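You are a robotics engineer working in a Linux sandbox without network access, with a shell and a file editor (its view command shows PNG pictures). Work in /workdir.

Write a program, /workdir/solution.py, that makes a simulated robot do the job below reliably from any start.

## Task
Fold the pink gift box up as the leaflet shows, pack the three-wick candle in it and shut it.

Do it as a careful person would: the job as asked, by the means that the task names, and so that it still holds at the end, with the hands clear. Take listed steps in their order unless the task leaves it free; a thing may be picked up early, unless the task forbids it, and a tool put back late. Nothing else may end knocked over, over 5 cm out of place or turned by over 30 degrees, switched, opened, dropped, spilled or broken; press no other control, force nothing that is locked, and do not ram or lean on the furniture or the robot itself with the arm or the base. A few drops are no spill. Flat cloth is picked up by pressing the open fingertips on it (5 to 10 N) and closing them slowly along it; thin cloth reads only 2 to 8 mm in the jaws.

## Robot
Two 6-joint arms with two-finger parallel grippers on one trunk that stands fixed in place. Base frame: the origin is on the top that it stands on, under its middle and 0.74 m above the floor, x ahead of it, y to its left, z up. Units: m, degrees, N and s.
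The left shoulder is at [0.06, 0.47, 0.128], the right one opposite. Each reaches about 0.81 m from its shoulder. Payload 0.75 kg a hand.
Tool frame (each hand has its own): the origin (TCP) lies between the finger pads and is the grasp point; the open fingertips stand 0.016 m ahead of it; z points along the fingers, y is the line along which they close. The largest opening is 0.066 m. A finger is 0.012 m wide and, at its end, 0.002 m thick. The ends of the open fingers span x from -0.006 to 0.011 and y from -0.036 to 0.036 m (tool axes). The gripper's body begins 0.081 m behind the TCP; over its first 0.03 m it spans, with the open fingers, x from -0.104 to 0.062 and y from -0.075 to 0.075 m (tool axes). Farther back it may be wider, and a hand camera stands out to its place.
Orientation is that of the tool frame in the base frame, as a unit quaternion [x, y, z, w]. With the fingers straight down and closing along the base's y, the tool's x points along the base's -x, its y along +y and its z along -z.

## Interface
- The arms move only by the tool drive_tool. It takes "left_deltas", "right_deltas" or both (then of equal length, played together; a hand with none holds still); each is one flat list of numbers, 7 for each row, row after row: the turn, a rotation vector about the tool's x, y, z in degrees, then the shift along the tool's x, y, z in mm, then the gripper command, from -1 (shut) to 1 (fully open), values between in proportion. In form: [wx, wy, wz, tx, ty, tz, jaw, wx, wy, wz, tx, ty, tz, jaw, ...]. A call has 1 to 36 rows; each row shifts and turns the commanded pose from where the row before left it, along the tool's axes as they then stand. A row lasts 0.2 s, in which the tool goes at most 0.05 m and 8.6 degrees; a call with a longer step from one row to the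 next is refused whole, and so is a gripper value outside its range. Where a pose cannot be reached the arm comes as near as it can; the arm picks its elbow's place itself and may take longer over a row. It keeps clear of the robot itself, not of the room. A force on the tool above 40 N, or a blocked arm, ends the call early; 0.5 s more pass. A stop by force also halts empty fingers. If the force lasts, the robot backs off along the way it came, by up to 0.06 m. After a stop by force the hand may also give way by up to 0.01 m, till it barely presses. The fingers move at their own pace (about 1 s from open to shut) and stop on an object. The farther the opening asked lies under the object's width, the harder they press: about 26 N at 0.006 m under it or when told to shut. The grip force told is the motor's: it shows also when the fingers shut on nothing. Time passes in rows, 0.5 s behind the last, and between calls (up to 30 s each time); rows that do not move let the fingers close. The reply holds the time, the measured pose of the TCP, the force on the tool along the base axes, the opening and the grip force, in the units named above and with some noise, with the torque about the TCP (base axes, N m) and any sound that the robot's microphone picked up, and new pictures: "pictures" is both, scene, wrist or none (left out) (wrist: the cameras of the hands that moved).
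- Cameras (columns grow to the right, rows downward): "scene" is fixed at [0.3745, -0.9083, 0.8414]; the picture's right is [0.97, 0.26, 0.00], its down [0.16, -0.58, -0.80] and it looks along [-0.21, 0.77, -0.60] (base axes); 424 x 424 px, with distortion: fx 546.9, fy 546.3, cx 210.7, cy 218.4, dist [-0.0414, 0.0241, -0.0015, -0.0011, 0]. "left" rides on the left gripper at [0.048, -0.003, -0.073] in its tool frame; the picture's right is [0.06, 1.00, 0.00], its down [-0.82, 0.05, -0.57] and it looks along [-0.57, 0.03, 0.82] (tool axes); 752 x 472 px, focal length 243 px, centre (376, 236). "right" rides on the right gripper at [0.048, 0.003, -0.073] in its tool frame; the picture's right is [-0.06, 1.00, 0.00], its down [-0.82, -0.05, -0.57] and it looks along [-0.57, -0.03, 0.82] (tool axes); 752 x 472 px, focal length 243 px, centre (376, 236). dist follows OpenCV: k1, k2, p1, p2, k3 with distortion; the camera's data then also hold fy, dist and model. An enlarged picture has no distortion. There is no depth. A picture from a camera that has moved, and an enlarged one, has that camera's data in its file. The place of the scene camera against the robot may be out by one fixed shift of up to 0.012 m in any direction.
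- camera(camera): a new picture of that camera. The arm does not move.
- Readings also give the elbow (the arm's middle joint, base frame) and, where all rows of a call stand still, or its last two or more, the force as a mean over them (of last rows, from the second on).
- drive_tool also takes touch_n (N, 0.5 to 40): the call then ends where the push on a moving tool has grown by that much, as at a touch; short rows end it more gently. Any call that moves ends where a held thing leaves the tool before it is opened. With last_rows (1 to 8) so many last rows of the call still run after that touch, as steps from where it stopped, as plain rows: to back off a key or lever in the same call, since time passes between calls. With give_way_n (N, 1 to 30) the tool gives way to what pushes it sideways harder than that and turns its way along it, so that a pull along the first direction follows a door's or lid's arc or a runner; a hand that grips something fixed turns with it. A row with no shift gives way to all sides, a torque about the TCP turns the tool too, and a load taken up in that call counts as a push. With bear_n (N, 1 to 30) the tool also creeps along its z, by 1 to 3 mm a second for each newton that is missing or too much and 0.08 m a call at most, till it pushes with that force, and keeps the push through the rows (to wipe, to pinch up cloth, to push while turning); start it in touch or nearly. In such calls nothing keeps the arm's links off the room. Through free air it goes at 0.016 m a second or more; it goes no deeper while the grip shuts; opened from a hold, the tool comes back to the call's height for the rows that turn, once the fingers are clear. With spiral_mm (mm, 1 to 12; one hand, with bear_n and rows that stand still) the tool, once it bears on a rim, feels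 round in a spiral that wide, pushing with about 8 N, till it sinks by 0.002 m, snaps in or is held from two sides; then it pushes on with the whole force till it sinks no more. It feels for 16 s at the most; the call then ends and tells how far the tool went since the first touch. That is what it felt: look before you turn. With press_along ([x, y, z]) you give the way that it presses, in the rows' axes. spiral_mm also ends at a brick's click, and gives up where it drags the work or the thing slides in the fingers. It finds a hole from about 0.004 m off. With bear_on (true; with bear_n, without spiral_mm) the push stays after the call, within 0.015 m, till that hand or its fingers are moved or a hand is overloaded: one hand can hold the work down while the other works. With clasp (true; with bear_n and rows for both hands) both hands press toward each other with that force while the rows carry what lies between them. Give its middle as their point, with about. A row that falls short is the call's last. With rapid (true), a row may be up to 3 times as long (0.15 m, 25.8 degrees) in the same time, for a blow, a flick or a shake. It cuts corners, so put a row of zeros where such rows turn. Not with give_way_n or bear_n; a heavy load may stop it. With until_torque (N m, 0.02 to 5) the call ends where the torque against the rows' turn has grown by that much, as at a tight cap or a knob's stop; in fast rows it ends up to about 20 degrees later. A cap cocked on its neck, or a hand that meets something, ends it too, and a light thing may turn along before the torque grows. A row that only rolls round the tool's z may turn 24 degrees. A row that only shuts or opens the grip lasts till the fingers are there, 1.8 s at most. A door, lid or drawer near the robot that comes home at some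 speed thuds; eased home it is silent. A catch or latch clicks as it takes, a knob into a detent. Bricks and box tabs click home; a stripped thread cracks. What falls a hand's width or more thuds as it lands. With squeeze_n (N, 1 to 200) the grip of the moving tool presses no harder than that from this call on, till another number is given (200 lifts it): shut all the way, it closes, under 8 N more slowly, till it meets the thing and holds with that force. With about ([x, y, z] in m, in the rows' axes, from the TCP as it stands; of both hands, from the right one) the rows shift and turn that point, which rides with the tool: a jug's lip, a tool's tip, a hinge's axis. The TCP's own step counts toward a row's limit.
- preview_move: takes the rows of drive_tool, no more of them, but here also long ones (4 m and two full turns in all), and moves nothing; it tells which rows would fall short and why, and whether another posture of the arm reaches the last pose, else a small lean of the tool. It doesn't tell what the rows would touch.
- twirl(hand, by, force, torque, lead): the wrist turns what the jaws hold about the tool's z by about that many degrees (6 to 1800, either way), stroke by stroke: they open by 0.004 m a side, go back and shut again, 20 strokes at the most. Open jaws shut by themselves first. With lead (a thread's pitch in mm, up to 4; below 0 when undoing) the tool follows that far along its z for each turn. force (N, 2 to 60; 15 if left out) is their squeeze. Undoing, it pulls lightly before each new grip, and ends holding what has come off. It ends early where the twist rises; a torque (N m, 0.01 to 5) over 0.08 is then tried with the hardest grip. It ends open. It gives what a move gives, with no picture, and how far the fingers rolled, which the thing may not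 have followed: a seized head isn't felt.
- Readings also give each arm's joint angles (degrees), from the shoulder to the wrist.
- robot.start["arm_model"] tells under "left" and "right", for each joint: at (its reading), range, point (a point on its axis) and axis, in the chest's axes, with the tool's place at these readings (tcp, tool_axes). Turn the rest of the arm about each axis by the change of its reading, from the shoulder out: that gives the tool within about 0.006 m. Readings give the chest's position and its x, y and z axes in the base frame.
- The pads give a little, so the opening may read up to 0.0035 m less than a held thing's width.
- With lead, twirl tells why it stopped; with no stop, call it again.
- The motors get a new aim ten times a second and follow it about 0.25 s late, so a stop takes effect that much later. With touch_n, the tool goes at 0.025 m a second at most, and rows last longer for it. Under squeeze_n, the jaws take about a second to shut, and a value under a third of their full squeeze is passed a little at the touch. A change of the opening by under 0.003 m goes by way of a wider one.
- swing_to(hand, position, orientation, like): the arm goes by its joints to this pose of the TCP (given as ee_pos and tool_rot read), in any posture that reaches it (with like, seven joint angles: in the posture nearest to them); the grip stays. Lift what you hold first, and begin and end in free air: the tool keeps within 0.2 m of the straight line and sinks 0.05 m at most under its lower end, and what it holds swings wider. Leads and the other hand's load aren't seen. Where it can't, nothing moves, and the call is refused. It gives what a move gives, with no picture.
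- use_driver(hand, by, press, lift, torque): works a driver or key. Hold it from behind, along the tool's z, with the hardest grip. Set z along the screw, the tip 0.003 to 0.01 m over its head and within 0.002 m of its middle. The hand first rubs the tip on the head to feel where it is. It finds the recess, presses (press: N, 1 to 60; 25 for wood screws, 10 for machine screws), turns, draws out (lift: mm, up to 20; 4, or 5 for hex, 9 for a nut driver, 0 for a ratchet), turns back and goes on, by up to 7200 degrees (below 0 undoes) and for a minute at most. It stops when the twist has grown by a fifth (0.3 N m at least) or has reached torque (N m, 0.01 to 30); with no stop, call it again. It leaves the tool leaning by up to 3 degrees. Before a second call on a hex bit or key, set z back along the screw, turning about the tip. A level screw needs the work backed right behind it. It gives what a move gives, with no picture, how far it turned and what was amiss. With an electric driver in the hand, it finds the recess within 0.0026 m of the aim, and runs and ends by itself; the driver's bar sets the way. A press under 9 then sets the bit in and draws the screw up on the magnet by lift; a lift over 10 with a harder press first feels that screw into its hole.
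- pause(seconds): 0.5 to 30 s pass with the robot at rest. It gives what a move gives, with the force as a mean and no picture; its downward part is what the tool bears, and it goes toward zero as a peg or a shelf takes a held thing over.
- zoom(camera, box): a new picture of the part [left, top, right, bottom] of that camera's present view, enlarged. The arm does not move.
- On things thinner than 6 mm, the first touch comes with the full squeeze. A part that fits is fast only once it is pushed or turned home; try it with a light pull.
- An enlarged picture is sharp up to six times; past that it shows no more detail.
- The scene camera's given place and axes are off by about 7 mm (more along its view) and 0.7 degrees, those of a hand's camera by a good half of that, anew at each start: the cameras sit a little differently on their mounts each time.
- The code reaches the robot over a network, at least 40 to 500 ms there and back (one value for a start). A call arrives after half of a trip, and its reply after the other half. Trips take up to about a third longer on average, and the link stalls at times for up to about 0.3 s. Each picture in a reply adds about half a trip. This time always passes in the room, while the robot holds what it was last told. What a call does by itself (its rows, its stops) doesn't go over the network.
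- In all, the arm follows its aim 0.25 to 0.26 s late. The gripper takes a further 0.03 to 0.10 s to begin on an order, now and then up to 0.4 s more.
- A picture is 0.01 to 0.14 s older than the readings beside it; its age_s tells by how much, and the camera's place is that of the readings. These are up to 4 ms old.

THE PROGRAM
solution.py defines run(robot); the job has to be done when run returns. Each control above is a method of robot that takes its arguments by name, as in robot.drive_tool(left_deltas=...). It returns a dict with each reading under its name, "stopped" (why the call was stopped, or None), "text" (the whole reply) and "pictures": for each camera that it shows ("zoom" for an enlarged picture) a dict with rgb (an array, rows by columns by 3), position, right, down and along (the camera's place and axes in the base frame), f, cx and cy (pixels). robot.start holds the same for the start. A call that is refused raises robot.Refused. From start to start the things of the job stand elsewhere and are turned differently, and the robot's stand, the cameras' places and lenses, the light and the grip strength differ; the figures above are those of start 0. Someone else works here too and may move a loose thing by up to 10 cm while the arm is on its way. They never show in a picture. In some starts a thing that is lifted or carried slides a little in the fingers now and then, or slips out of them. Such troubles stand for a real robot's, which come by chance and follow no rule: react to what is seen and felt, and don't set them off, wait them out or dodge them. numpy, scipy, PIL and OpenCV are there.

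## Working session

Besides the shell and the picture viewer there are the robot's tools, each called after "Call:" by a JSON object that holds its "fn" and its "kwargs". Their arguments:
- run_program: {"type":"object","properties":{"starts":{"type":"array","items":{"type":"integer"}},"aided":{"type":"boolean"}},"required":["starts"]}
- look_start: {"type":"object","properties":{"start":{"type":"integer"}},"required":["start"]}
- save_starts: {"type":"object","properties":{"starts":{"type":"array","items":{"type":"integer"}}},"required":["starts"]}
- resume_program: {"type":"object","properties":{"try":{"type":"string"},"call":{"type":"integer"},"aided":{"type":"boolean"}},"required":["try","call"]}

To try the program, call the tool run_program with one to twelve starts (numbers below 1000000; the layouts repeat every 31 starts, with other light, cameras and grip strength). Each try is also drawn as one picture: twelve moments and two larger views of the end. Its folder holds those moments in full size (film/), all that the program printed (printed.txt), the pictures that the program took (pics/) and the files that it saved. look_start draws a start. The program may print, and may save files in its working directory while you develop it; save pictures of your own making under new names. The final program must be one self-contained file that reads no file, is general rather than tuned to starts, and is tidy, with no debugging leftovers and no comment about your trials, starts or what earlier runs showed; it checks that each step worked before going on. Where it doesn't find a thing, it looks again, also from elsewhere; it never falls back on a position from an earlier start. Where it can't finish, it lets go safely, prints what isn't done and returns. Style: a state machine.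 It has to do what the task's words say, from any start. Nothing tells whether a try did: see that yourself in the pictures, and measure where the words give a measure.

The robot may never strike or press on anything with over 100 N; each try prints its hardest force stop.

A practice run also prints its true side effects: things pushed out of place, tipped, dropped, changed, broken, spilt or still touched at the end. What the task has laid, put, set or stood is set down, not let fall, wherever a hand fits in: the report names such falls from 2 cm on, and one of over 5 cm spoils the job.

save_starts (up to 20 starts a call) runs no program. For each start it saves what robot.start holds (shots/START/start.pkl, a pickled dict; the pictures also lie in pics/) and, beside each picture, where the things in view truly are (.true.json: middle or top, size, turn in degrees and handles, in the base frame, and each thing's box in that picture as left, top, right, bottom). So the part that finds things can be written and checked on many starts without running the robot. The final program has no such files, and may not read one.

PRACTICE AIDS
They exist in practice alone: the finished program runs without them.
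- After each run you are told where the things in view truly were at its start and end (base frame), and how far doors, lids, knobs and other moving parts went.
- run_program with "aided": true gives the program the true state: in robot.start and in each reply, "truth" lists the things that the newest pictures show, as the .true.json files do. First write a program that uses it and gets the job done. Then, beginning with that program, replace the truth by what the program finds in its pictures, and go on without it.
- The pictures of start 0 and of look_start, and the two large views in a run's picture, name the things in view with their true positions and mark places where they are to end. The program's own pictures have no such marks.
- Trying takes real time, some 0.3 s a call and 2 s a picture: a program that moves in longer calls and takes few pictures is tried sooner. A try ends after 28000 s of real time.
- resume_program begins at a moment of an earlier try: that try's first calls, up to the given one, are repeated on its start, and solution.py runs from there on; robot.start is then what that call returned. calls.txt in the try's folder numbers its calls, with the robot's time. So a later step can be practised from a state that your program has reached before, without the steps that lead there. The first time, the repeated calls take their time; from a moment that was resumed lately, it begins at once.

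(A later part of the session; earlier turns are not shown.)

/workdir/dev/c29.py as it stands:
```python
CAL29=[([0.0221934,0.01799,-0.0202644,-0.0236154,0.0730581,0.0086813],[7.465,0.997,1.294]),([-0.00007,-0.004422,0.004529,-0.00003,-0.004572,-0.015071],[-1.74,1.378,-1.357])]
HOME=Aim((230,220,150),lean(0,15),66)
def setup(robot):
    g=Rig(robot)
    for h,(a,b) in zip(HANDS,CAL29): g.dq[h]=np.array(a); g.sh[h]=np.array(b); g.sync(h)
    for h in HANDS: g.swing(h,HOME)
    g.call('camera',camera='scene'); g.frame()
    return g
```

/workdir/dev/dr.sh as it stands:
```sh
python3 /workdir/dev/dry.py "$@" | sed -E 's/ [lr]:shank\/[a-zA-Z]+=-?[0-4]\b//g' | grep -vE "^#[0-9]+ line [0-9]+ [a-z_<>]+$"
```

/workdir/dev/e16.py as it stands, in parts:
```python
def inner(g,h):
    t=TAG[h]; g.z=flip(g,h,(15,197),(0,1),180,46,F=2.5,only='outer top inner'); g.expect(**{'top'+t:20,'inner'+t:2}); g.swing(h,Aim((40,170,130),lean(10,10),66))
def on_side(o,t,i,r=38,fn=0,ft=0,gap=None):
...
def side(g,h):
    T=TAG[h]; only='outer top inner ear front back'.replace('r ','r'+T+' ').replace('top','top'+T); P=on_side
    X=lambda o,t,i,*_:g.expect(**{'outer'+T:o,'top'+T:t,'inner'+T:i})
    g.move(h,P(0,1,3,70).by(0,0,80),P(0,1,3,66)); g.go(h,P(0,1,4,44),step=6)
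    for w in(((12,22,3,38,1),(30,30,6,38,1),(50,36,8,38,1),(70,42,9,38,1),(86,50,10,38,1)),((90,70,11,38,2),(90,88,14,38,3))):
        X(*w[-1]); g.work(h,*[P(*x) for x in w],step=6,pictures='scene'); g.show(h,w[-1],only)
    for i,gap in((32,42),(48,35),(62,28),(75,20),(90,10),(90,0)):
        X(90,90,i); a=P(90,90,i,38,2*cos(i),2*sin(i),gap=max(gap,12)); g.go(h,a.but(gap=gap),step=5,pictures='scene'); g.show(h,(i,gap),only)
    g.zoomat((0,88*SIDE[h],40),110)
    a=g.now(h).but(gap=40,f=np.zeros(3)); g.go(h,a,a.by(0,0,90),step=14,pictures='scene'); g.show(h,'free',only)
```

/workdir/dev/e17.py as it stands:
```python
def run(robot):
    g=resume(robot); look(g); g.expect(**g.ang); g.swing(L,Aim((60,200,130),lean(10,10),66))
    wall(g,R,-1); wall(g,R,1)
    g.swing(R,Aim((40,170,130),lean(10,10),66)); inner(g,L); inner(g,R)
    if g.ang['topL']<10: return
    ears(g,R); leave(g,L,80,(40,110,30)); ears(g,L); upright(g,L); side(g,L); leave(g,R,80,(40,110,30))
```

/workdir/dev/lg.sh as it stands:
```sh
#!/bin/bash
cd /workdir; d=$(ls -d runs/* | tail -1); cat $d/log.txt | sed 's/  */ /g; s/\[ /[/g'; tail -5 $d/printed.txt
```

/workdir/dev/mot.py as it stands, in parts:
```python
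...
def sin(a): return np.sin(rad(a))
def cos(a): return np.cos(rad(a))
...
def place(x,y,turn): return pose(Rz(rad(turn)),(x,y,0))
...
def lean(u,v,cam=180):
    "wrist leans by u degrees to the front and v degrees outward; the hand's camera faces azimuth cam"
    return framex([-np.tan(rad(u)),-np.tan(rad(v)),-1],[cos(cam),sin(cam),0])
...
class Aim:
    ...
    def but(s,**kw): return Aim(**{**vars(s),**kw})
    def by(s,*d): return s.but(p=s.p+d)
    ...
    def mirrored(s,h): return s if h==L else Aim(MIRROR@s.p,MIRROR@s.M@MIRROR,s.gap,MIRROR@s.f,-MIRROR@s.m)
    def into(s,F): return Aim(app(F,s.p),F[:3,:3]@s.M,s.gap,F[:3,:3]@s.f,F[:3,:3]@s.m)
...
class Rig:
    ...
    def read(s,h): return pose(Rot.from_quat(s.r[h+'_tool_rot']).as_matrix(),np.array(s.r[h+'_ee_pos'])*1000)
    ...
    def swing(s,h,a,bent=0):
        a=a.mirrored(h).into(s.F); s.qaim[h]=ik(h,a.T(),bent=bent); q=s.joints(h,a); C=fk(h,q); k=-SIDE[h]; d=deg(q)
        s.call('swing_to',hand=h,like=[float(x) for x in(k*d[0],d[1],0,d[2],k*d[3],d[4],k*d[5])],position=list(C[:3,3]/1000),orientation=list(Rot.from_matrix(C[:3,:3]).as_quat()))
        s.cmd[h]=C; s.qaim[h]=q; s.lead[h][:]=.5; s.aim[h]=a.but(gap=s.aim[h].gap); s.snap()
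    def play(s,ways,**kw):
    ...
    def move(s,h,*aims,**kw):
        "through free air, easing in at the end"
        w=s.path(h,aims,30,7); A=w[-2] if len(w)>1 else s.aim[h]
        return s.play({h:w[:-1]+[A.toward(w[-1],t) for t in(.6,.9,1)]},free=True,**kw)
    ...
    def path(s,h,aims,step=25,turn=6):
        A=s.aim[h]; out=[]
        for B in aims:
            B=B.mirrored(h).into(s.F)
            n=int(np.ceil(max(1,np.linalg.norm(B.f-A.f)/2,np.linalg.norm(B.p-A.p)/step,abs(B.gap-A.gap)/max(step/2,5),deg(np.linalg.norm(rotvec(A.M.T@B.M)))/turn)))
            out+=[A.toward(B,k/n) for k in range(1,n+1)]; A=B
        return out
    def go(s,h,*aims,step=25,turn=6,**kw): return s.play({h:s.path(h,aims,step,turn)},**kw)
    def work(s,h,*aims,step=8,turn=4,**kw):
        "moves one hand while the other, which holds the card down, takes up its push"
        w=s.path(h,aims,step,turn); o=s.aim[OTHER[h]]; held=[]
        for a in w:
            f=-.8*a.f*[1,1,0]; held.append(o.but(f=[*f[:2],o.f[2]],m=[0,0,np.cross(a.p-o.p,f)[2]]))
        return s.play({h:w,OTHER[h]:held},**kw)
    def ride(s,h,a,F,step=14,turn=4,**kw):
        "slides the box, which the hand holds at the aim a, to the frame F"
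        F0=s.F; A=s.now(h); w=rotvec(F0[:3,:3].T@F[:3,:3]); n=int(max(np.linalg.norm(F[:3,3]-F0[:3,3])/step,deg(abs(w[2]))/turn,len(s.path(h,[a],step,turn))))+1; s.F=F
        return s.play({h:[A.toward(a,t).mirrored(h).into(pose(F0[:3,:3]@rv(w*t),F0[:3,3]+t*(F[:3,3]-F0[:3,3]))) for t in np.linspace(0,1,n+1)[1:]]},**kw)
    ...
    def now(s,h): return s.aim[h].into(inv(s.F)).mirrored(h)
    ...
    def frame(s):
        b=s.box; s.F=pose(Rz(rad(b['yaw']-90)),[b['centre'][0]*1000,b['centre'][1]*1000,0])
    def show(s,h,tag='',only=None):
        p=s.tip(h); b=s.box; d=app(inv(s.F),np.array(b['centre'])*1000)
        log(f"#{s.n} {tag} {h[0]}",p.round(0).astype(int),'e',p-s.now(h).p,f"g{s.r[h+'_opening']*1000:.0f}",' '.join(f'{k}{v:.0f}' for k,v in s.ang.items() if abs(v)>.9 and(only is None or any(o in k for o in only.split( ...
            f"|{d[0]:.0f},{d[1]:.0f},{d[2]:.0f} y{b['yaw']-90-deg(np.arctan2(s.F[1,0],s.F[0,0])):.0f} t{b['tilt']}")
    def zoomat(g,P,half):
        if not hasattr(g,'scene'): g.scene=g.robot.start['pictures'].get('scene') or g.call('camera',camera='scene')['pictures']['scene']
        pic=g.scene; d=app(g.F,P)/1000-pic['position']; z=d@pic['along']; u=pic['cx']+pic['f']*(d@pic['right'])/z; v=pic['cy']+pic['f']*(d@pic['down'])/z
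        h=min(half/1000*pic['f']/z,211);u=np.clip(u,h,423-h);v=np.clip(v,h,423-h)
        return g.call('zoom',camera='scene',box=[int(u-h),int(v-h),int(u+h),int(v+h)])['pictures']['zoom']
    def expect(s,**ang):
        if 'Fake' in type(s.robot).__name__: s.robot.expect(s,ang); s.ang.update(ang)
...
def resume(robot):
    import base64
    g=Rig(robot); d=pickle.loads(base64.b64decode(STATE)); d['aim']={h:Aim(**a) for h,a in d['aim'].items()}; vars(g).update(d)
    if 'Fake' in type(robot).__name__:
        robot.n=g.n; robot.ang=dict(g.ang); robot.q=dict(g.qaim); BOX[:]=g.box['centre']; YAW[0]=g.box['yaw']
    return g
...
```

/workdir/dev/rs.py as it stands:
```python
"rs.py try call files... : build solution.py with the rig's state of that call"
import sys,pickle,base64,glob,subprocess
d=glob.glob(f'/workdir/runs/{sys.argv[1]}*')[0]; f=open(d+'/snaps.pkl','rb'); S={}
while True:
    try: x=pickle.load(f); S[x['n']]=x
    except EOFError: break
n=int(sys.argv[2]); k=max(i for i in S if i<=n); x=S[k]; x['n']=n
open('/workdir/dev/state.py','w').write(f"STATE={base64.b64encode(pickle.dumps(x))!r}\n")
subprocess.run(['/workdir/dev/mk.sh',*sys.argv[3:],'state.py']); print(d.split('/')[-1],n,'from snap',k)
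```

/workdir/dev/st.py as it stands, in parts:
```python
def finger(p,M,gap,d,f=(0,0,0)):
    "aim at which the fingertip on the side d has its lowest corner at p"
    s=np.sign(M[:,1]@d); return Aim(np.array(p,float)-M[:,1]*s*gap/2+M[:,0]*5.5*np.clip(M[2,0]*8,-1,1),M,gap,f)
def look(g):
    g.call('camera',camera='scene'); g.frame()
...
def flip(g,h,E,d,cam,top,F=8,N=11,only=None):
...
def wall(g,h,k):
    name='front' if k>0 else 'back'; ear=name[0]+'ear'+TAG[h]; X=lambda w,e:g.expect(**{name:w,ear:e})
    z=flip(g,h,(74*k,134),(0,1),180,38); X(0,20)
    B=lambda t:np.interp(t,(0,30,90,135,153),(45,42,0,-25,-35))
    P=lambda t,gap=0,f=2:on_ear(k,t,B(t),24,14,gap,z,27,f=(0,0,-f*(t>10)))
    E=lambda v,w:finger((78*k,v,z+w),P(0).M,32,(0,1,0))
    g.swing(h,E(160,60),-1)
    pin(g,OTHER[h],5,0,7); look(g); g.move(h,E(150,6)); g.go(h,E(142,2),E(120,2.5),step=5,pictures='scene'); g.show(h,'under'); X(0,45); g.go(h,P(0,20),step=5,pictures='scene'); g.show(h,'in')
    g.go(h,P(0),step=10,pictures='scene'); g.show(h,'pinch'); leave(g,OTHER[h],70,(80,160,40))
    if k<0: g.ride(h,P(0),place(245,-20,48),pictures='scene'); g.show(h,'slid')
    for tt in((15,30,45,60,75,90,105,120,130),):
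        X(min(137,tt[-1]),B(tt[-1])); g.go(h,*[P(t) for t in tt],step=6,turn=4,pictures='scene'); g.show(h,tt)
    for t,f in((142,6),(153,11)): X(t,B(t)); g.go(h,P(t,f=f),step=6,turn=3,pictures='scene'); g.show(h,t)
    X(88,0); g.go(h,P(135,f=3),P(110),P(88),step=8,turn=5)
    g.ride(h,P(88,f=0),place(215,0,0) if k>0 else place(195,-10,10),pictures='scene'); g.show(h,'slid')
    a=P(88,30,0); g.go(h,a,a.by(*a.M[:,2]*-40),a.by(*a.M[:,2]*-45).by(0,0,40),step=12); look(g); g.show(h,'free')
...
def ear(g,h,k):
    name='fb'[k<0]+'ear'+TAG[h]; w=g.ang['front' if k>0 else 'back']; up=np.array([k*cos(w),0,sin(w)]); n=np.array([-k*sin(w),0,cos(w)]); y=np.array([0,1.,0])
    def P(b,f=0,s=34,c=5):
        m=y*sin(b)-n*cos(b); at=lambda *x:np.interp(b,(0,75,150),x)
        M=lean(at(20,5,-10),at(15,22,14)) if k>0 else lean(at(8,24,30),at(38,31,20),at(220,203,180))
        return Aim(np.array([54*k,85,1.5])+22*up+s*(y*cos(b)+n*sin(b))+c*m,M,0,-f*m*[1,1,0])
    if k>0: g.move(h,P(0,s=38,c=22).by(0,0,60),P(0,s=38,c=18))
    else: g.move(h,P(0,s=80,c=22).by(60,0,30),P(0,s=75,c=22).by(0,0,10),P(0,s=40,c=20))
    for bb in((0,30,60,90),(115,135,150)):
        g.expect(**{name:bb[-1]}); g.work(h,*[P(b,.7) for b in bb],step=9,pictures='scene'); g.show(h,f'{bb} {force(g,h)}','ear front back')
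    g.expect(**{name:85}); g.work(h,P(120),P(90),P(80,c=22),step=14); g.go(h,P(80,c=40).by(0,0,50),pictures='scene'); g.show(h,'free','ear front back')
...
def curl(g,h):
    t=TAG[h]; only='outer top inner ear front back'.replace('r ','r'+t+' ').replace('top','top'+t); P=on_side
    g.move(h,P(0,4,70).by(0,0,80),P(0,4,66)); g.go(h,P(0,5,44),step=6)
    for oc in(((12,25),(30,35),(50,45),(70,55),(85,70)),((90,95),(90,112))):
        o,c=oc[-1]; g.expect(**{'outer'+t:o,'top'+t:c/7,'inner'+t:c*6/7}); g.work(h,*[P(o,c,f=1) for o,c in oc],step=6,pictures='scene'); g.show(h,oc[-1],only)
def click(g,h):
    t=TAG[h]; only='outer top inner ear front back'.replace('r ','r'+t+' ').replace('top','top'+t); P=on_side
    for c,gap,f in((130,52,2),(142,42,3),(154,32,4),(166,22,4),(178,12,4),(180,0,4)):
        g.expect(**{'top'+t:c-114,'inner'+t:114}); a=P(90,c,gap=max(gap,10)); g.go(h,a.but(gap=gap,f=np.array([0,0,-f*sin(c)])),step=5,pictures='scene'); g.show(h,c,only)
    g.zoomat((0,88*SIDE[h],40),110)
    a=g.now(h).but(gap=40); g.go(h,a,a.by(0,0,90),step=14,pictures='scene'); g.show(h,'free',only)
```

```bash
cd /workdir/dev
python3 - <<'EOF'
s=open('e16.py').read()
s=s.replace("46,F=2.5,only='outer top inner'); g.expect(**{'top'+t:20,'inner'+t:2})","43,F=3.5,N=7,only='outer top inner'); g.expect(**{'top'+t:1,'inner'+t:18})")
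s=s.replace("(((12,22,3,38,1),(30,30,6,38,1),(50,36,8,38,1),(70,42,9,38,1),(86,50,10,38,1)),((90,70,11,38,2),(90,88,14,38,3)))","(((12,4,22,38,1),(30,8,26,33,1),(50,12,30,28,1),(70,20,32,31,1),(86,32,34,34,1)),((90,55,36,37,2),),((90,82,40,41,2),))")
s=s.replace("for i,gap in((32,42),(48,35),(62,28),(75,20),(90,10),(90,0)):","for i,gap in((52,37),(64,29),(76,20),(90,10),(90,0)):").replace("P(90,90,i,38,","P(90,90,i,42,")
open('e16.py','w').write(s)
s=open('e17.py').read().replace("    if g.ang['topL']<10: return\n","")
open('e17.py','w').write(s)
s=open('st.py').read().replace("z=flip(g,h,(74*k,134),(0,1),180,38)","z=flip(g,h,(74*k,134),(0,1),180,38,F=4,N=7)")
open('st.py','w').write(s)
EOF
python3 rs.py 032 11 mot.py geo.py c29.py st.py e16.py e17.py; ./dr.sh | tail -8
```

```text
032_start29 11 from snap 10
#136 line 304 upright l:jump=-16
#137 line 304 upright Lrail/Rrail=12
#138 line 305 upright Lrail/Rrail=15
#145 line 336 side Lrail/Rcam=9 Lrail/Rrail=9
#146 line 336 side Lrail/Rrail=10 Lrail/Rcam=8
#147 line 336 side Lrail/Rrail=13 Lrail/Rcam=11
#148 line 336 side Lrail/Rrail=13
calls 153 time 306
```

Call:
{"fn": "resume_program", "kwargs": {"try": "032_start29", "call": 11, "aided": true}}

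```text
start 29: the program ran to its end; ended at 359 s after 161 calls; force stops 0; side effects: none; picture: runs/053_start29/film.png
truly, at the start (base frame, m): pink gift box middle [0.222, -0.014, 0.002], turned 89.0 degrees; three-wick candle middle [0.108, 0.269, 0.017], turned 28.0 degrees; pink gift box inside top [0.218, -0.014, 0.003], turned 89.0 degrees; pink gift box left front ear middle [0.3, -0.123, 0.002], turned to -0.0 degrees (shut 90.0, open 0.0); pink gift box front wall middle [0.302, -0.014, 0.002], turned to 0.0 degrees (shut 90.0, open 0.0); pink gift box left outer wall middle [0.22, -0.129, 0.002], turned to -0.0 degrees (shut 90.0, open 0.0); pink gift box left wall top middle [0.22, -0.158, 0.002], turned to 0.0 degrees (shut 90.0, open 0.0); pink gift box right front ear middle [0.302, 0.094, 0.002], turned to -0.0 degrees (shut 90.0, open 0.0); pink gift box left inner wall middle [0.22, -0.188, 0.002], turned to 0.0 degrees (shut 90.0, open 0.0); pink gift box left back ear middle [0.141, -0.121, 0.002], turned to 0.0 degrees (shut 90.0, open 0.0); pink gift box right outer wall middle [0.223, 0.101, 0.002], turned to -0.0 degrees (shut 90.0, open 0.0); pink gift box back wall middle [0.141, -0.013, 0.002], turned to -0.0 degrees (shut 90.0, open 0.0); pink gift box right inner wall middle [0.223, 0.161, 0.002], turned to 0.0 degrees (shut 90.0, open 0.0); pink gift box right wall top middle [0.223, 0.131, 0.002], turned to 0.0 degrees (shut 90.0, open 0.0); pink gift box right back ear middle [0.143, 0.096, 0.002], turned to 0.0 degrees (shut 90.0, open 0.0); pink gift box left lid wing middle [0.06, -0.108, 0.002], turned to 0.0 degrees (shut 90.0, open 0.0)
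truly, at the end (base frame, m): pink gift box middle [0.214, 0.003, 0.002], turned 89.0 degrees; three-wick candle middle [0.108, 0.269, 0.017], turned 28.0 degrees; pink gift box inside top [0.21, 0.004, 0.003], turned 89.0 degrees; pink gift box right inner wall middle [0.216, 0.105, 0.064], turned to 72.0 degrees (shut 90.0, open 0.0); pink gift box right lid wing middle [0.147, 0.1, 0.107], turned to 17.5 degrees (shut 90.0, open 0.0); pink gift box right wall top middle [0.216, 0.126, 0.046], turned to 23.5 degrees (shut 90.0, open 0.0); pink gift box right front ear middle [0.252, 0.092, 0.031], turned to 78.0 degrees (shut 90.0, open 0.0); pink gift box right outer wall middle [0.216, 0.109, 0.022], turned to 50.8 degrees (shut 90.0, open 0.0); pink gift box right back ear middle [0.179, 0.094, 0.031], turned to 78.5 degrees (shut 90.0, open 0.0); pink gift box left front ear middle [0.248, -0.087, 0.03], turned to 77.1 degrees (shut 90.0, open 0.0); pink gift box lid middle [0.139, 0.005, 0.105], turned to 0.8 degrees (shut 90.0, open 0.0); pink gift box left inner wall middle [0.21, -0.17, 0.009], turned to 15.6 degrees (shut 90.0, open 0.0); pink gift box left lid wing middle [0.137, -0.091, 0.106], turned to 0.1 degrees (shut 90.0, open 0.0); pink gift box front wall middle [0.272, 0.002, 0.027], turned to 79.4 degrees (shut 90.0, open 0.0); pink gift box left wall top middle [0.211, -0.141, 0.002], turned to 0.6 degrees (shut 90.0, open 0.0); pink gift box left outer wall middle [0.211, -0.112, 0.002], turned to 0.2 degrees (shut 90.0, open 0.0)
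truly, parts that move: pink gift box left front ear turns from 90 (shut) to 0 (open) degrees: -0 at the start, -29.1 to 149 on the way, 77.1 at the end; pink gift box front wall turns from 90 (shut) to 0 (open) degrees: 0 at the start, 0 to 143.8 on the way, 79.4 at the end; pink gift box left outer wall turns from 90 (shut) to 0 (open) degrees: -0 at the start, -0.2 to 2.8 on the way, 0.2 at the end; pink gift box left wall top turns from 90 (shut) to 0 (open) degrees: 0 at the start, 0 to 7.6 on the way, 0.6 at the end; pink gift box right front ear turns from 90 (shut) to 0 (open) degrees: -0 at the start, -16.3 to 149.2 on the way, 78 at the end; pink gift box left inner wall turns from 90 (shut) to 0 (open) degrees: 0 at the start, 0 to 41.2 on the way, 15.6 at the end; pink gift box left back ear turns from 90 (shut) to 0 (open) degrees: 0 at the start, -34 to 135.9 on the way, 70.2 at the end; pink gift box right outer wall turns from 90 (shut) to 0 (open) degrees: -0 at the start, -0.5 to 92.6 on the way, 50.8 at the end
```

```bash
cd /workdir/dev; ./lg.sh | grep -E "STOP| F |SOUND"; ./lg.sh | grep -E "top [lr]";  ./lg.sh | tail -13
```

```text
 #40 F r [-12. 0. 27.]
#21 top r [-78 99 18] e [-4.2 2.2 -0.5] g52 bearR43 |-1,-1,2 y-1 t0
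#52 top r [71 97 15] e [-2.5 0.4 -3.4] g42 fearR11 topR1 bearR-8 back77 lid1 |-2,3,2 y-0 t0
#61 top r [73 100 17] e [-0.7 3.8 -1. ] g50 fearR53 topR1 bearR-8 back75 lid1 |-2,1,2 y-0 t0
#92 top l [11 160 15] e [-4.2 1.2 -6.2] g38 topR1 |-1,4,2 y1 t0
#101 top l [13 163 19] e [-2.2 4. -1.6] g50 innerL43 topL4 topR1 |-2,-2,2 y-1 t0
#114 top r [14 162 21] e [-0.9 2.8 -0.8] g56 innerL18 topR8 innerR41 |-0,1,2 y0 t0
#152 push l [-15 108 115] e [0.1 0.2 2.7] g0 innerL18 fearL77 fearR77 front68 bearL78 innerR16 wingL39 bearR70 back93 lid10 |1,-2,2 y0 t0
#154 free l [-71 165 123] e [-0.6 -0.3 3.3] g0 innerL18 fearL77 fearR77 front68 bearL78 innerR16 wingL18 bearR70 back78 lid1 |1,-2,2 y0 t0
#156 push l [59 57 35] e [3.6 1.9 -4.8] g0 innerL18 fearL77 fearR77 front90 bearL78 innerR16 wingL18 bearR70 back78 lid1 |-1,-3,2 y3 t0
#158 free l [97 120 94] e [2.3 0.1 -5.8] g0 innerL18 fearL77 fearR77 front81 bearL78 innerR16 wingL18 bearR70 back78 lid1 |-2,-3,2 y3 t0
#161 (86, 32, 34, 34, 1) l [-2 73 75] e [-1. 0.6 0.1] g26 innerL43 topL10 outerL90 fearL90 front78 bearL90 back76 |-1,-4,2 y3 t0
#162 (90, 55, 36, 37, 2) l [-2 72 54] e [-0.4 0.8 -0. ] g52 innerL72 topL16 outerL93 fearL101 front77 bearL100 back75 |-1,-4,2 y3 t0
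#163 (90, 82, 40, 41, 2) l [0 76 34] e [1.6 4.2 0.2] g52 innerL114 topL14 outerL90 fearL90 front77 bearL90 back75 |-1,-4,2 y3 t0
#164 (52, 37) l [-1 70 24] e [0.2 -2.3 1.2] g37 innerL127 topL13 outerL90 fearL90 front77 bearL90 back76 |-1,-4,2 y3 t0
#165 (64, 29) l [-2 71 22] e [-0.8 -5.2 3.5] g29 innerL126 topL21 outerL90 fearL90 front77 bearL90 back76 |-1,-4,2 y3 t0
#166 (76, 20) l [-3 74 19] e [-1.6 -5.2 4. ] g24 innerL125 topL29 outerL90 fearL90 front78 bearL90 back76 |-1,-2,2 y3 t0
#167 (90, 10) l [-3 77 19] e [-1.9 -8.6 5.9] g19 innerL124 topL38 outerL90 fearL90 front78 bearL90 back77 |-1,-2,2 y3 t0
#168 (90, 0) l [-3 80 18] e [-2. -5.2 4.5] g13 innerL124 topL48 outerL90 fearL90 front79 bearL90 back78 |-1,-2,2 y3 t0
#170 free l [-1 85 99] e [0.6 -0.3 -4.3] g40 innerL72 topL24 outerL51 fearL78 front79 bearL79 back79 |-1,-2,2 y3 t0
```

```bash
cd /workdir/dev
python3 - <<'EOF'
s=open('e16.py').read()
a=s.index("    g.zoomat((0,88"); 
s=s[:a]+'''    S=lambda tag:g.show(h,f"{tag} ff{g.r[h+'_finger_force']} {g.r[h+'_ft_force']}",only)
    a=g.now(h)
    for fz in(2,2,8,14,20):
        g.go(h,a.but(f=np.array([0,0,-fz])),a.but(f=np.array([0,0,-fz])),pictures='scene'); S(fz)
    g.zoomat((0,88*SIDE[h],40),110)
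    a=g.now(h).but(gap=40,f=np.zeros(3)); g.go(h,a,a.by(0,0,90),step=14,pictures='scene'); g.show(h,'free',only)
def run(robot):
    g=resume(robot); look(g); g.expect(**g.ang); g.show(L); side(g,L)
'''
open('e16.py','w').write(s)
EOF
python3 rs.py 053 158 mot.py geo.py c29.py st.py e16.py; ./dr.sh | tail -3
```

```text
053_start29 158 from snap 158
#173 line 340 side l:shank/fearL=-6
#174 line 340 side l:shank/fearL=-6
calls 176 time 34
```

Call:
{"fn": "resume_program", "kwargs": {"try": "053_start29", "call": 158, "aided": true}}

```text
start 29: the program ran to its end; ended at 363 s after 18 calls; force stops 0; side effects: gift mailer is still touched; picture: runs/054_start29/film.png
truly, at the start (base frame, m): pink gift box middle [0.222, -0.014, 0.002], turned 89.0 degrees; three-wick candle middle [0.108, 0.269, 0.017], turned 28.0 degrees; pink gift box inside top [0.218, -0.014, 0.003], turned 89.0 degrees; pink gift box left front ear middle [0.3, -0.123, 0.002], turned to -0.0 degrees (shut 90.0, open 0.0); pink gift box front wall middle [0.302, -0.014, 0.002], turned to 0.0 degrees (shut 90.0, open 0.0); pink gift box left outer wall middle [0.22, -0.129, 0.002], turned to -0.0 degrees (shut 90.0, open 0.0); pink gift box left wall top middle [0.22, -0.158, 0.002], turned to 0.0 degrees (shut 90.0, open 0.0); pink gift box right front ear middle [0.302, 0.094, 0.002], turned to -0.0 degrees (shut 90.0, open 0.0); pink gift box left inner wall middle [0.22, -0.188, 0.002], turned to 0.0 degrees (shut 90.0, open 0.0); pink gift box left back ear middle [0.141, -0.121, 0.002], turned to 0.0 degrees (shut 90.0, open 0.0); pink gift box right outer wall middle [0.223, 0.101, 0.002], turned to -0.0 degrees (shut 90.0, open 0.0); pink gift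 box back wall middle [0.141, -0.013, 0.002], turned to -0.0 degrees (shut 90.0, open 0.0); pink gift box right inner wall middle [0.223, 0.161, 0.002], turned to 0.0 degrees (shut 90.0, open 0.0); pink gift box right wall top middle [0.223, 0.131, 0.002], turned to 0.0 degrees (shut 90.0, open 0.0); pink gift box right back ear middle [0.143, 0.096, 0.002], turned to 0.0 degrees (shut 90.0, open 0.0); pink gift box left lid wing middle [0.06, -0.108, 0.002], turned to 0.0 degrees (shut 90.0, open 0.0)
truly, at the end (base frame, m): pink gift box middle [0.218, 0.002, 0.002], turned 91.0 degrees; three-wick candle middle [0.108, 0.269, 0.017], turned 28.0 degrees; pink gift box inside top [0.214, 0.002, 0.003], turned 91.0 degrees; pink gift box right inner wall middle [0.216, 0.101, 0.061], turned to 72.1 degrees (shut 90.0, open 0.0); pink gift box front wall middle [0.276, 0.003, 0.027], turned to 80.7 degrees (shut 90.0, open 0.0); pink gift box left front ear middle [0.255, -0.088, 0.03], turned to 76.2 degrees (shut 90.0, open 0.0); pink gift box back wall middle [0.159, 0.001, 0.028], turned to 78.6 degrees (shut 90.0, open 0.0); pink gift box left back ear middle [0.183, -0.088, 0.031], turned to 78.8 degrees (shut 90.0, open 0.0); pink gift box right lid wing middle [0.145, 0.097, 0.107], turned to 9.7 degrees (shut 90.0, open 0.0); pink gift box right wall top middle [0.216, 0.124, 0.046], turned to 31.3 degrees (shut 90.0, open 0.0); pink gift box left outer wall middle [0.219, -0.113, 0.002], turned to 0.6 degrees (shut 90.0, open 0.0); pink gift box right front ear middle [0.252, 0.092, 0.03], turned to 79.1 degrees (shut 90.0, open 0.0); pink gift box right back ear middle [0.18, 0.091, 0.031], turned to 77.6 degrees (shut 90.0, open 0.0); pink gift box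 right outer wall middle [0.216, 0.107, 0.022], turned to 51.1 degrees (shut 90.0, open 0.0); pink gift box lid middle [0.143, 0.001, 0.105], turned to 0.4 degrees (shut 90.0, open 0.0); pink gift box left wall top middle [0.22, -0.143, 0.002], turned to 0.7 degrees (shut 90.0, open 0.0)
truly, parts that move: pink gift box left front ear turns from 90 (shut) to 0 (open) degrees: -0 at the start, -28.1 to 147.3 on the way, 76.2 at the end; pink gift box front wall turns from 90 (shut) to 0 (open) degrees: 0 at the start, 0 to 143.6 on the way, 80.7 at the end; pink gift box left outer wall turns from 90 (shut) to 0 (open) degrees: -0 at the start, -0.1 to 2.8 on the way, 0.6 at the end; pink gift box left wall top turns from 90 (shut) to 0 (open) degrees: 0 at the start, 0 to 4.3 on the way, 0.7 at the end; pink gift box right front ear turns from 90 (shut) to 0 (open) degrees: -0 at the start, -15.9 to 142.1 on the way, 79.1 at the end; pink gift box left inner wall turns from 90 (shut) to 0 (open) degrees: 0 at the start, 0 to 0.5 on the way, 0.2 at the end; pink gift box left back ear turns from 90 (shut) to 0 (open) degrees: 0 at the start, -31.2 to 152.4 on the way, 78.8 at the end; pink gift box right outer wall turns from 90 (shut) to 0 (open) degrees: -0 at the start, -0.2 to 91.8 on the way, 51.1 at the end
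```

```bash
cd /workdir/dev; ./lg.sh
```

```text
#159 l [105 119 95] e [2.6 -0.4 -5.4] g0 innerL25 fearL73 fearR76 front82 bearL77 wingL18 bearR79 back77 lid1 |0,0,2 y0 t0
#162 (86, 32, 34, 34, 1) l [-2 73 77] e [-1. 1. 1.7] g26 innerL50 topL11 outerL87 fearL88 front76 bearL88 back75 |0,0,2 y0 t0
#163 (90, 55, 36, 37, 2) l [-2 73 54] e [-0.5 1.5 0.1] g52 innerL74 topL16 outerL92 fearL96 front76 bearL96 back75 |0,0,2 y0 t0
#164 (90, 82, 40, 41, 2) l [0 75 34] e [1.2 3.5 0.5] g52 innerL110 topL14 outerL90 fearL90 front76 bearL90 back75 |0,0,2 y0 t0
#165 (52, 37) l [-1 72 25] e [0.1 -0.9 1.5] g37 innerL125 topL12 outerL90 fearL90 front76 bearL90 back75 |0,0,2 y0 t0
#166 (64, 29) l [-2 73 23] e [-0.1 -2.6 4.8] g31 innerL125 topL18 outerL90 fearL90 front76 bearL90 back75 |0,0,2 y0 t0
#167 (76, 20) l [-2 76 23] e [-0.5 -3.9 8.1] g26 innerL123 topL26 outerL90 fearL90 front76 bearL90 back76 |0,0,2 y0 t0
#168 (90, 10) l [-2 77 23] e [-0.2 -8.4 9.9] g22 innerL122 topL32 outerL90 fearL90 front77 bearL90 back76 |0,0,2 y0 t0
#169 (90, 0) l [-2 79 23] e [-0.3 -6.5 10. ] g19 innerL122 topL37 outerL90 fearL90 front77 bearL90 back77 |0,0,2 y0 t0
#170 2 ff25.1 [2.5, -11.6, 10.7] l [-2 80 23] e [-0.1 -5.6 9.4] g17 innerL122 topL40 outerL90 fearL90 front78 bearL90 back78 |0,0,2 y0 t0
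#171 2 ff27.0 [4.8, -12.1, 8.4] l [-2 82 22] e [-0.3 -3.5 8.5] g13 innerL124 topL46 outerL90 fearL90 front79 bearL90 back79 |0,0,2 y0 t0
#172 8 ff32.8 [-1.9, -0.8, 17.3] l [-2 84 20] e [-0.3 -1.4 7. ] g8 innerL123 topL55 outerL90 fearL90 front79 bearL90 back80 |0,0,2 y0 t0
 #173 F l [-0. -7. 27.]
#173 14 ff33.2 [-0.2, -6.6, 26.9] l [-2 84 20] e [-0.4 -1.2 6.6] g8 innerL122 topL58 outerL90 fearL90 front80 bearL90 back80 |0,0,2 y0 t0
 #174 F l [-2. -5. 30.]
#174 20 ff32.9 [-1.8, -5.1, 29.7] l [-2 84 20] e [-0.5 -1.1 6.5] g8 innerL121 topL59 outerL90 fearL90 front80 bearL90 back80 |0,0,2 y0 t0
#176 free l [-1 87 99] e [0.6 1.1 -4. ] g40 innerL72 topL31 outerL51 fearL79 front81 bearL78 back79 |0,4,2 y0 t0
```

```bash
cd /workdir/dev
cat > e19.py <<'EOF'
def on_front(lift=0,gap=0,N=0,r=28): return Aim((54,38,1.5+r+lift),lean(0,25,270),gap,(0,0,-N))
def grab(g,h,to=None):
    g.swing(h,on_front(0,44,0,130).by(8,30,0)); g.move(h,on_front(0,44,0,65).by(8,16,0),on_front(0,44).by(6,0,0)); g.go(h,on_front(0,0).by(3,0,0),step=14)
    if to: g.ride(h,on_front(),place(*to))
    g.go(h,on_front(-1,0,6),step=4,pictures='scene'); g.show(h,'grab','front back'); g.frame(); g.aim[h]=g.aim[h]
def let_go(g,h):
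    a=g.now(h).but(f=np.zeros(3),m=np.zeros(3)); g.go(h,a,a.but(gap=36).by(5,0,0),a.but(gap=36).by(8,25,60),step=20)
def ears(g,h):
    g.swing(h,Aim((60,160,110),lean(20,15),0)); grab(g,OTHER[h],(215,0,0))
    ear(g,h,1); ear(g,h,-1)
def upright(g,h):
    w=g.ang['back']; M=lean(0,45,200); a=Aim((-54-115*cos(w)-25,108,115*sin(w)),M,0)
    g.move(h,a.by(70,70,0),a.by(0,60,0),a); g.expect(back=94,lid=12); g.work(h,Aim((-50,108,115),M,0,(.3,0,0)),Aim((-15,108,112),M,0,(.7,0,0)),pictures='scene'); g.show(h,'push')
    g.expect(back=87,lid=0); g.work(h,Aim((-70,108,115),M,0),step=12); g.go(h,Aim((-70,165,120),M,0),Aim((0,200,120),M,0),pictures='scene'); g.show(h,'free')
def on_side(o,t,i,r=38,fn=0,ft=0,gap=None):
    a=o+t+i; v=88.3+53*cos(o)+6.8*cos(o+t)+r*cos(a)+2*sin(a); w=1.5+53*sin(o)+6.8*sin(o+t)+r*sin(a)-2*cos(a)
    gap=np.interp(a,(60,95,125,180),(50,0,0,52)) if gap is None else gap
    return finger((np.interp(a,(0,120),(22,4)),v,w),lean(np.interp(a,(30,100,160),(10,18,8)),np.interp(a,(40,80,120,180,235),(45,38,22,14,0))),gap,(0,1 if a<110 else -1,0),(0,-fn*sin(a)+ft*cos(a),fn*cos(a)+ft*sin(a)))
def ramp(o,s,z=0):
    M=on_side(o,0,0).M; return finger(np.array([22,88.3+110*cos(o),110*sin(o)+z])+M[:,2]*s,M,50,(0,1,0))
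def side(g,h):
    T=TAG[h]; only='outer top inner ear front back'.replace('r ','r'+T+' ').replace('top','top'+T); P=on_side; o=OTHER[h]
    X=lambda o,t,i,*_:g.expect(**{'outer'+T:o,'top'+T:t,'inner'+T:i})
    S=lambda tag:g.show(h,tag,only)
    a=ramp(0,19,16); g.move(h,a.by(0,28,80),a.by(0,28,4)); g.go(o,on_front(30).by(-4,0,0),step=8,pictures='scene'); S('tilted'); g.go(h,a,step=6,pictures='scene'); S('under')
    A=[ramp(x,s,z) for x,s,z in((8,18,12),(16,17,7),(24,16,2),(32,15,0))]; n=len(g.path(h,A,6,4)); X(30,4,4)
    g.play({h:g.path(h,A,6,4),o:[on_front(30*(1-t)-t,0,6*(t>.85)).by(-4*(1-t),0,0).mirrored(o).into(g.F) for t in np.linspace(0,1,n+1)[1:]]},pictures='scene'); S('down')
    for w in(((45,4,4,36,1),(65,5,5,37,1),(86,8,7,38,1)),((90,25,9,39,2),(90,50,9,40,2)),((90,70,10,41,2),),((90,88,12,42,2),),((90,90,30,43,2),)):
        X(*w[-1]); g.work(h,*[P(*x) for x in w],step=6,pictures='scene'); S(w[-1])
    for i,gap in((48,40),(64,29),(76,20),(90,10),(90,0)):
        X(90,90,i); a=P(90,90,i,40,2*cos(i),2*sin(i),gap=max(gap,12)); g.go(h,a.but(gap=gap),step=5,pictures='scene'); S((i,gap))
    g.zoomat((0,88*SIDE[h],40),110)
    a=g.now(h).but(gap=40,f=np.zeros(3)); g.go(h,a,a.by(0,0,90),step=14,pictures='scene'); S('free')
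def run(robot):
    g=resume(robot); look(g); g.expect(**g.ang); g.swing(L,Aim((60,200,130),lean(10,10),66))
    wall(g,R,-1); wall(g,R,1)
    ears(g,R); let_go(g,L); ears(g,L); upright(g,L); side(g,L); let_go(g,R)
EOF
python3 rs.py 032 11 mot.py geo.py c29.py st.py e19.py; ./dr.sh q | tail -32
```

```text
032_start29 11 from snap 10
  swing left [ -71.  -20.  128.   -6.   55. -107.]
  swing right [ 58.   9. 106.   6.  64.  17.]
  swing right [  31.   -1.  139. -103.  -45.  -55.]
  swing left [ -72.    5.  105.    2.   41. -152.]
#31 line 271 wall r:rail/table=11
#32 line 271 wall r:rail/table=8
#33 line 272 wall r:rail/table=8
#36 line 273 wall r:rail/table=8
#41 line 277 wall r:cam/innerR=8
#42 line 278 wall r:cam/innerR=8
#43 line 279 wall r:elbow=-154
  swing right [56. 16. 96.  4. 65. 45.]
  swing right [  30.   23.  103. -130.  -79.  169.]
  swing left [ -68.    8.  102.  -16.   47. -108.]
#62 line 271 wall r:rail/table=11
#63 line 271 wall r:rail/table=8
#64 line 272 wall r:rail/table=8
#70 line 276 wall r:d405/wingR=5
#71 line 277 wall r:cam/innerR=8
#72 line 278 wall r:cam/innerR=8
  swing right [ 41.  10. 101.  24.  76.  32.]
  swing left [ -57.    4.  105.  -16.   47. -138.]
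  swing left [-44.   8. 104. -23.  71. -32.]
  swing right [ 54.   6. 102.  18.  53. 137.]
#109 line 335 upright r:rail/lid=3 r:rail/wingR=3
#110 line 336 upright l:shank/wingL=-6
calls 128 time 255
```

Call:
{"fn": "resume_program", "kwargs": {"try": "032_start29", "call": 11, "aided": true}}

```text
start 29: the program ran to its end; ended at 289 s after 119 calls; force stops 5, the hardest at 46 N; side effects: none; picture: runs/055_start29/film.png
truly, at the start (base frame, m): pink gift box middle [0.222, -0.014, 0.002], turned 89.0 degrees; three-wick candle middle [0.108, 0.269, 0.017], turned 28.0 degrees; pink gift box inside top [0.218, -0.014, 0.003], turned 89.0 degrees; pink gift box left front ear middle [0.3, -0.123, 0.002], turned to -0.0 degrees (shut 90.0, open 0.0); pink gift box front wall middle [0.302, -0.014, 0.002], turned to 0.0 degrees (shut 90.0, open 0.0); pink gift box left outer wall middle [0.22, -0.129, 0.002], turned to -0.0 degrees (shut 90.0, open 0.0); pink gift box left wall top middle [0.22, -0.158, 0.002], turned to 0.0 degrees (shut 90.0, open 0.0); pink gift box right front ear middle [0.302, 0.094, 0.002], turned to -0.0 degrees (shut 90.0, open 0.0); pink gift box left inner wall middle [0.22, -0.188, 0.002], turned to 0.0 degrees (shut 90.0, open 0.0); pink gift box left back ear middle [0.141, -0.121, 0.002], turned to 0.0 degrees (shut 90.0, open 0.0); pink gift box right outer wall middle [0.223, 0.101, 0.002], turned to -0.0 degrees (shut 90.0, open 0.0); pink gift box back wall middle [0.141, -0.013, 0.002], turned to -0.0 degrees (shut 90.0, open 0.0); pink gift box right inner wall middle [0.223, 0.161, 0.002], turned to 0.0 degrees (shut 90.0, open 0.0); pink gift box right wall top middle [0.223, 0.131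, 0.002], turned to 0.0 degrees (shut 90.0, open 0.0); pink gift box right back ear middle [0.143, 0.096, 0.002], turned to 0.0 degrees (shut 90.0, open 0.0); pink gift box left lid wing middle [0.06, -0.108, 0.002], turned to 0.0 degrees (shut 90.0, open 0.0)
truly, at the end (base frame, m): pink gift box middle [0.217, 0.002, 0.002], turned 92.0 degrees; three-wick candle middle [0.108, 0.269, 0.017], turned 28.0 degrees; pink gift box inside top [0.213, 0.001, 0.003], turned 92.0 degrees; pink gift box left front ear middle [0.255, -0.084, 0.03], turned to 85.1 degrees (shut 90.0, open 0.0); pink gift box right lid wing middle [0.13, 0.094, 0.104], turned to 15.3 degrees (shut 90.0, open 0.0); pink gift box right inner wall middle [0.212, 0.138, 0.072], turned to -4.6 degrees (shut 90.0, open 0.0); pink gift box front wall middle [0.275, 0.004, 0.027], turned to 81.6 degrees (shut 90.0, open 0.0); pink gift box right wall top middle [0.212, 0.125, 0.046], turned to 14.9 degrees (shut 90.0, open 0.0); pink gift box left back ear middle [0.179, -0.092, 0.033], turned to 71.2 degrees (shut 90.0, open 0.0); pink gift box left outer wall middle [0.221, -0.113, 0.002], turned to 0.8 degrees (shut 90.0, open 0.0); pink gift box lid middle [0.129, -0.002, 0.101], turned to 0.7 degrees (shut 90.0, open 0.0); pink gift box tuck flap middle [0.105, -0.003, 0.173], turned to -0.0 degrees (shut 90.0, open 0.0); pink gift box right front ear middle [0.248, 0.091, 0.03], turned to 83.0 degrees (shut 90.0, open 0.0); pink gift box right back ear middle [0.173, 0.092, 0.033], turned to 72.7 degrees (shut 90.0, open 0.0); pink gift box left wall top middle [0.222, -0.143, 0.002], turned to 0.9 degrees (shut 90.0, open 0.0); pink gift box right outer wall middle [0.213, 0.107, 0.022],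 turned to 51.1 degrees (shut 90.0, open 0.0)
truly, parts that move: pink gift box left front ear turns from 90 (shut) to 0 (open) degrees: -0 at the start, -28.6 to 164.3 on the way, 85.1 at the end; pink gift box front wall turns from 90 (shut) to 0 (open) degrees: 0 at the start, 0 to 143.7 on the way, 81.6 at the end; pink gift box left outer wall turns from 90 (shut) to 0 (open) degrees: -0 at the start, -0 to 2.8 on the way, 0.8 at the end; pink gift box left wall top turns from 90 (shut) to 0 (open) degrees: 0 at the start, 0 to 4 on the way, 0.9 at the end; pink gift box right front ear turns from 90 (shut) to 0 (open) degrees: -0 at the start, -16.5 to 160.6 on the way, 83 at the end; pink gift box left inner wall turns from 90 (shut) to 0 (open) degrees: 0 at the start, 0 to 0.1 on the way, 0.1 at the end; pink gift box left back ear turns from 90 (shut) to 0 (open) degrees: 0 at the start, -32.6 to 137.8 on the way, 71.2 at the end; pink gift box right outer wall turns from 90 (shut) to 0 (open) degrees: -0 at the start, -0.4 to 91.4 on the way, 51.1 at the end
```

```bash
cd /workdir/dev; ./lg.sh | grep -E "STOP| F |SOUND"; ./lg.sh | grep -E "top [lr]";  ./lg.sh | sed -n '/grab/,$p'
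```

```text
 #41 F r [-12. 1. 26.]
 #122 F l [-8. 15. 32.]
STOPPED 123 stopped in row 3 (left hand): the force on the tool passed its limit at 40 N (the readings are from after the stop); the commanded pose is now the measured one
STOPPED 124 stopped in row 9 (left hand): the force on the tool passed its limit at 40 N (the readings are from after the stop); the commanded pose is now the measured one
STOPPED 125 stopped in row 9 (left hand): the force on the tool passed its limit at 44 N (the readings are from after the stop); the commanded pose is now the measured one
STOPPED 126 stopped in row 9 (left hand): the force on the tool passed its limit at 46 N (the readings are from after the stop); the commanded pose is now the measured one
STOPPED 127 stopped in row 8 (left hand): the force on the tool passed its limit at 43 N (the readings are from after the stop); the commanded pose is now the measured one
#22 top r [-77 98 18] e [-3.2 1.4 -0.2] g54 bearR46 |1,-2,2 y0 t0
#54 top r [72 98 19] e [-1.7 1.4 -0.1] g54 fearR47 bearR-7 back78 lid1 |0,0,2 y-0 t0
#82 grab l [54 38 28] e [-0.3 0.2 -0.2] g2 front90 back71 |-3,1,2 y0 t0
#84 (0, 30, 60, 90) [0.5 -2.4 -6. ] r [19 91 21] e [-1.4 1. -3. ] g0 fearL-5 fearR85 front90 bearL-3 bearR-7 back71 |0,0,2 y0 t0
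#85 (115, 135, 150) [-0.2 1. 1.5] r [33 59 26] e [0.4 0.9 2. ] g0 fearL-5 fearR164 front90 bearL-3 bearR-7 back71 |-1,1,2 y0 t0
#87 free r [27 128 71] e [-0.6 -2.4 -2.6] g0 fearL-5 fearR85 front90 bearL-3 bearR-7 back71 |-1,1,2 y0 t0
#89 (0, 30, 60, 90) [-0.6 1.5 2. ] r [-28 88 34] e [1.3 -1.6 0.7] g0 fearL-5 fearR85 front90 bearL-3 bearR80 back73 |0,5,2 y-2 t0
#90 (115, 135, 150) [-1. 1.5 0.9] r [-41 55 30] e [-0.1 -2.6 0.3] g0 fearL-5 fearR85 front90 bearL-3 bearR138 back66 |0,5,2 y-1 t0
#92 free r [-36 130 79] e [0.4 -0.3 -1.9] g0 fearL-5 fearR85 front90 bearL-3 bearR71 back66 |0,5,2 y-1 t0
#99 grab r [53 40 26] e [-0.5 1.8 -2.1] g2 front90 back66 |0,3,2 y1 t0
#101 (0, 30, 60, 90) [0.9 -3.5 -6.5] l [21 87 24] e [0.8 -3. 0.7] g0 fearL89 fearR85 front90 bearL-3 bearR71 back66 |-1,-1,2 y0 t0
#102 (115, 135, 150) [-0.6 1.3 4.2] l [34 60 23] e [1.7 2. -0.2] g0 fearL161 fearR85 front91 bearL-3 bearR71 back66 |-1,-1,2 y0 t0
#104 free l [26 131 71] e [-1.4 0.2 -2.6] g0 fearL83 fearR85 front91 bearL-3 bearR71 back66 |-1,-1,2 y0 t0
#106 (0, 30, 60, 90) [-0.3 2.2 4.2] l [-31 91 35] e [0.4 0.9 0.2] g0 fearL83 fearR85 front91 bearL77 bearR71 back69 |-1,-4,2 y2 t0
#107 (115, 135, 150) [-0.6 1.1 1.2] l [-47 57 31] e [-3.2 -0.7 0.4] g0 fearL83 fearR85 front90 bearL141 bearR71 back62 |-1,-4,2 y2 t0
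#109 free l [-39 130 82] e [0. -0.2 -0.6] g0 fearL83 fearR85 front90 bearL73 bearR71 back63 |-1,-4,2 y2 t0
#111 push l [-15 108 113] e [-0.5 0.2 0.8] g0 fearL83 fearR85 front93 bearL73 wingL34 bearR71 back93 lid10 |2,-3,3 y0 t2
#113 free l [1 201 121] e [0.6 1.5 1.3] g0 fearL83 fearR85 front91 bearL73 wingL15 bearR71 back78 |1,-4,2 y1 t0
#115 tilted l [18 195 26] e [2.6 -0.2 0.9] g50 fearL83 front75 bearL73 back75 |1,4,17 y1 t16
#116 under l [16 168 20] e [0.5 0.1 -0.6] g50 fearL83 front74 bearL73 back75 |2,5,18 y1 t16
#117 down l [14 154 66] e [-1.7 0.4 0.3] g50 innerL7 topL8 outerL23 fearL83 front90 bearL73 back74 |-2,-1,2 y1 t0
#118 (86, 8, 7, 38, 1) l [2 86 104] e [0.5 -1. 3.5] g7 innerL-4 outerL90 fearL90 front89 bearL90 back71 |-3,-2,2 y2 t0
#119 (90, 50, 9, 40, 2) l [-1 58 83] e [0.1 -2.5 4.4] g24 innerL12 topL24 outerL90 fearL90 front89 bearL92 back71 |-3,-1,2 y2 t0
#120 (90, 70, 10, 41, 2) l [-1 63 66] e [0.6 0.8 4.9] g43 innerL2 topL17 outerL91 fearL90 front89 bearL92 back71 |-3,-1,2 y2 t0
#121 (90, 88, 12, 42, 2) l [-1 60 66] e [0.6 -5. 21. ] g52 innerL2 topL11 outerL90 fearL90 front90 bearL90 back71 |-3,-1,2 y2 t0
 #122 F l [-8. 15. 32.]
#122 (90, 90, 30, 43, 2) l [-1 61 64] e [0.5 -7.8 31.1] g52 innerL2 topL10 outerL89 fearL89 front90 bearL89 back71 |-3,-1,2 y2 t0
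STOPPED 123 stopped in row 3 (left hand): the force on the tool passed its limit at 40 N (the readings are from after the stop); the commanded pose is now the measured one
#123 (48, 40) l [-1 64 62] e [0. -0. 0.] g40 innerL2 topL18 outerL91 fearL94 front90 bearL92 back71 |-3,-2,2 y2 t0
STOPPED 124 stopped in row 9 (left hand): the force on the tool passed its limit at 40 N (the readings are from after the stop); the commanded pose is now the measured one
#124 (64, 29) l [0 65 61] e [0. 0. 0.] g30 innerL-2 topL33 outerL91 fearL112 front90 bearL95 back71 |-2,-2,2 y2 t0
STOPPED 125 stopped in row 9 (left hand): the force on the tool passed its limit at 44 N (the readings are from after the stop); the commanded pose is now the measured one
#125 (76, 20) l [0 69 61] e [-0. 0. 0.] g22 innerL-7 topL28 outerL91 fearL117 front90 bearL95 back71 |-1,-4,2 y2 t0
STOPPED 126 stopped in row 9 (left hand): the force on the tool passed its limit at 46 N (the readings are from after the stop); the commanded pose is now the measured one
#126 (90, 10) l [1 73 60] e [-0. 0. 0.] g12 innerL-12 topL22 outerL91 fearL117 front90 bearL94 back71 |-0,-5,2 y2 t0
STOPPED 127 stopped in row 8 (left hand): the force on the tool passed its limit at 43 N (the readings are from after the stop); the commanded pose is now the measured one
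#127 (90, 0) l [2 75 60] e [0. 0. 0.] g3 innerL-18 topL18 outerL91 fearL116 front90 bearL94 back71 |2,-7,2 y3 t0
#129 free l [2 75 151] e [-0.1 -0.2 1.7] g40 innerL-5 topL15 outerL91 fearL87 front90 bearL73 back71 |3,-7,2 y2 t0
```

```bash
cd /workdir/dev
python3 - <<'EOF'
s=open('e19.py').read()
a=s.index('def on_side'); b=s.index('def ramp')
s=s[:a]+'''def on_side(o,t,i,r,fn=0,ft=0,gap=None,d=-1):
    a=o+t+i; v=88.3+53*cos(o)+6.8*cos(o+t)+r*cos(a)+2*sin(a); w=1.5+53*sin(o)+6.8*sin(o+t)+r*sin(a)-2*cos(a)
    gap=np.interp(a,(135,190),(0,52)) if gap is None else gap
    return finger((np.interp(a,(0,120),(22,4)),v,w),lean(np.interp(a,(30,100,160),(10,18,8)),np.interp(a,(40,80,120,180,235),(45,38,22,14,0))),gap,(0,d,0),(0,-fn*sin(a)+ft*cos(a),fn*cos(a)+ft*sin(a)))
'''+s[b:]
a=s.index('    for w in(((45'); b=s.index('    for i,gap in')
s=s[:a]+'''    for w in(((45,4,4,32,1),(65,5,5,33,1),(86,8,7,34,1)),((90,25,9,35,2),(90,50,9,36,2)),((90,70,10,37,2),),((90,90,10,38,2),)):
        X(*w[-1]); g.work(h,*[P(*x,gap=40,d=1) for x in w],step=6,pictures='scene'); S(w[-1])
    X(50,40,0); g.work(h,P(85,65,3,40,gap=40,d=1),P(60,45,0,44,gap=40,d=1),P(40,30,0,66,gap=40,d=1),P(35,30,0,66),step=14,pictures='scene'); S('back')
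    for w in(((42,35,0,36),(60,55,3,33,1),(86,70,6,34,1)),((90,90,12,36,2),),((90,90,30,38,2),)):
        X(*w[-1]); g.work(h,*[P(*x) for x in w],step=6,pictures='scene'); S(w[-1])
'''+s[b:]
a=s.index('def run')
s=s[:a]+'''def run(robot):
    g=resume(robot); look(g); g.expect(**g.ang); side(g,L); let_go(g,R)
'''
open('e19.py','w').write(s)
EOF
python3 rs.py 055 113 mot.py geo.py c29.py st.py e19.py; ./dr.sh q | tail -32
```

```text
055_start29 113 from snap 113Traceback (most recent call last):
  File "/workdir/dev/dry.py", line 99, in <module>
    run(fake); print('calls',fake.n,'time',round(fake.t))
    ~~~^^^^^^
  File "<string>", line 360, in run
  File "<string>", line 347, in side
  File "<string>", line 342, in ramp
TypeError: on_side() missing 1 required positional argument: 'r'
```

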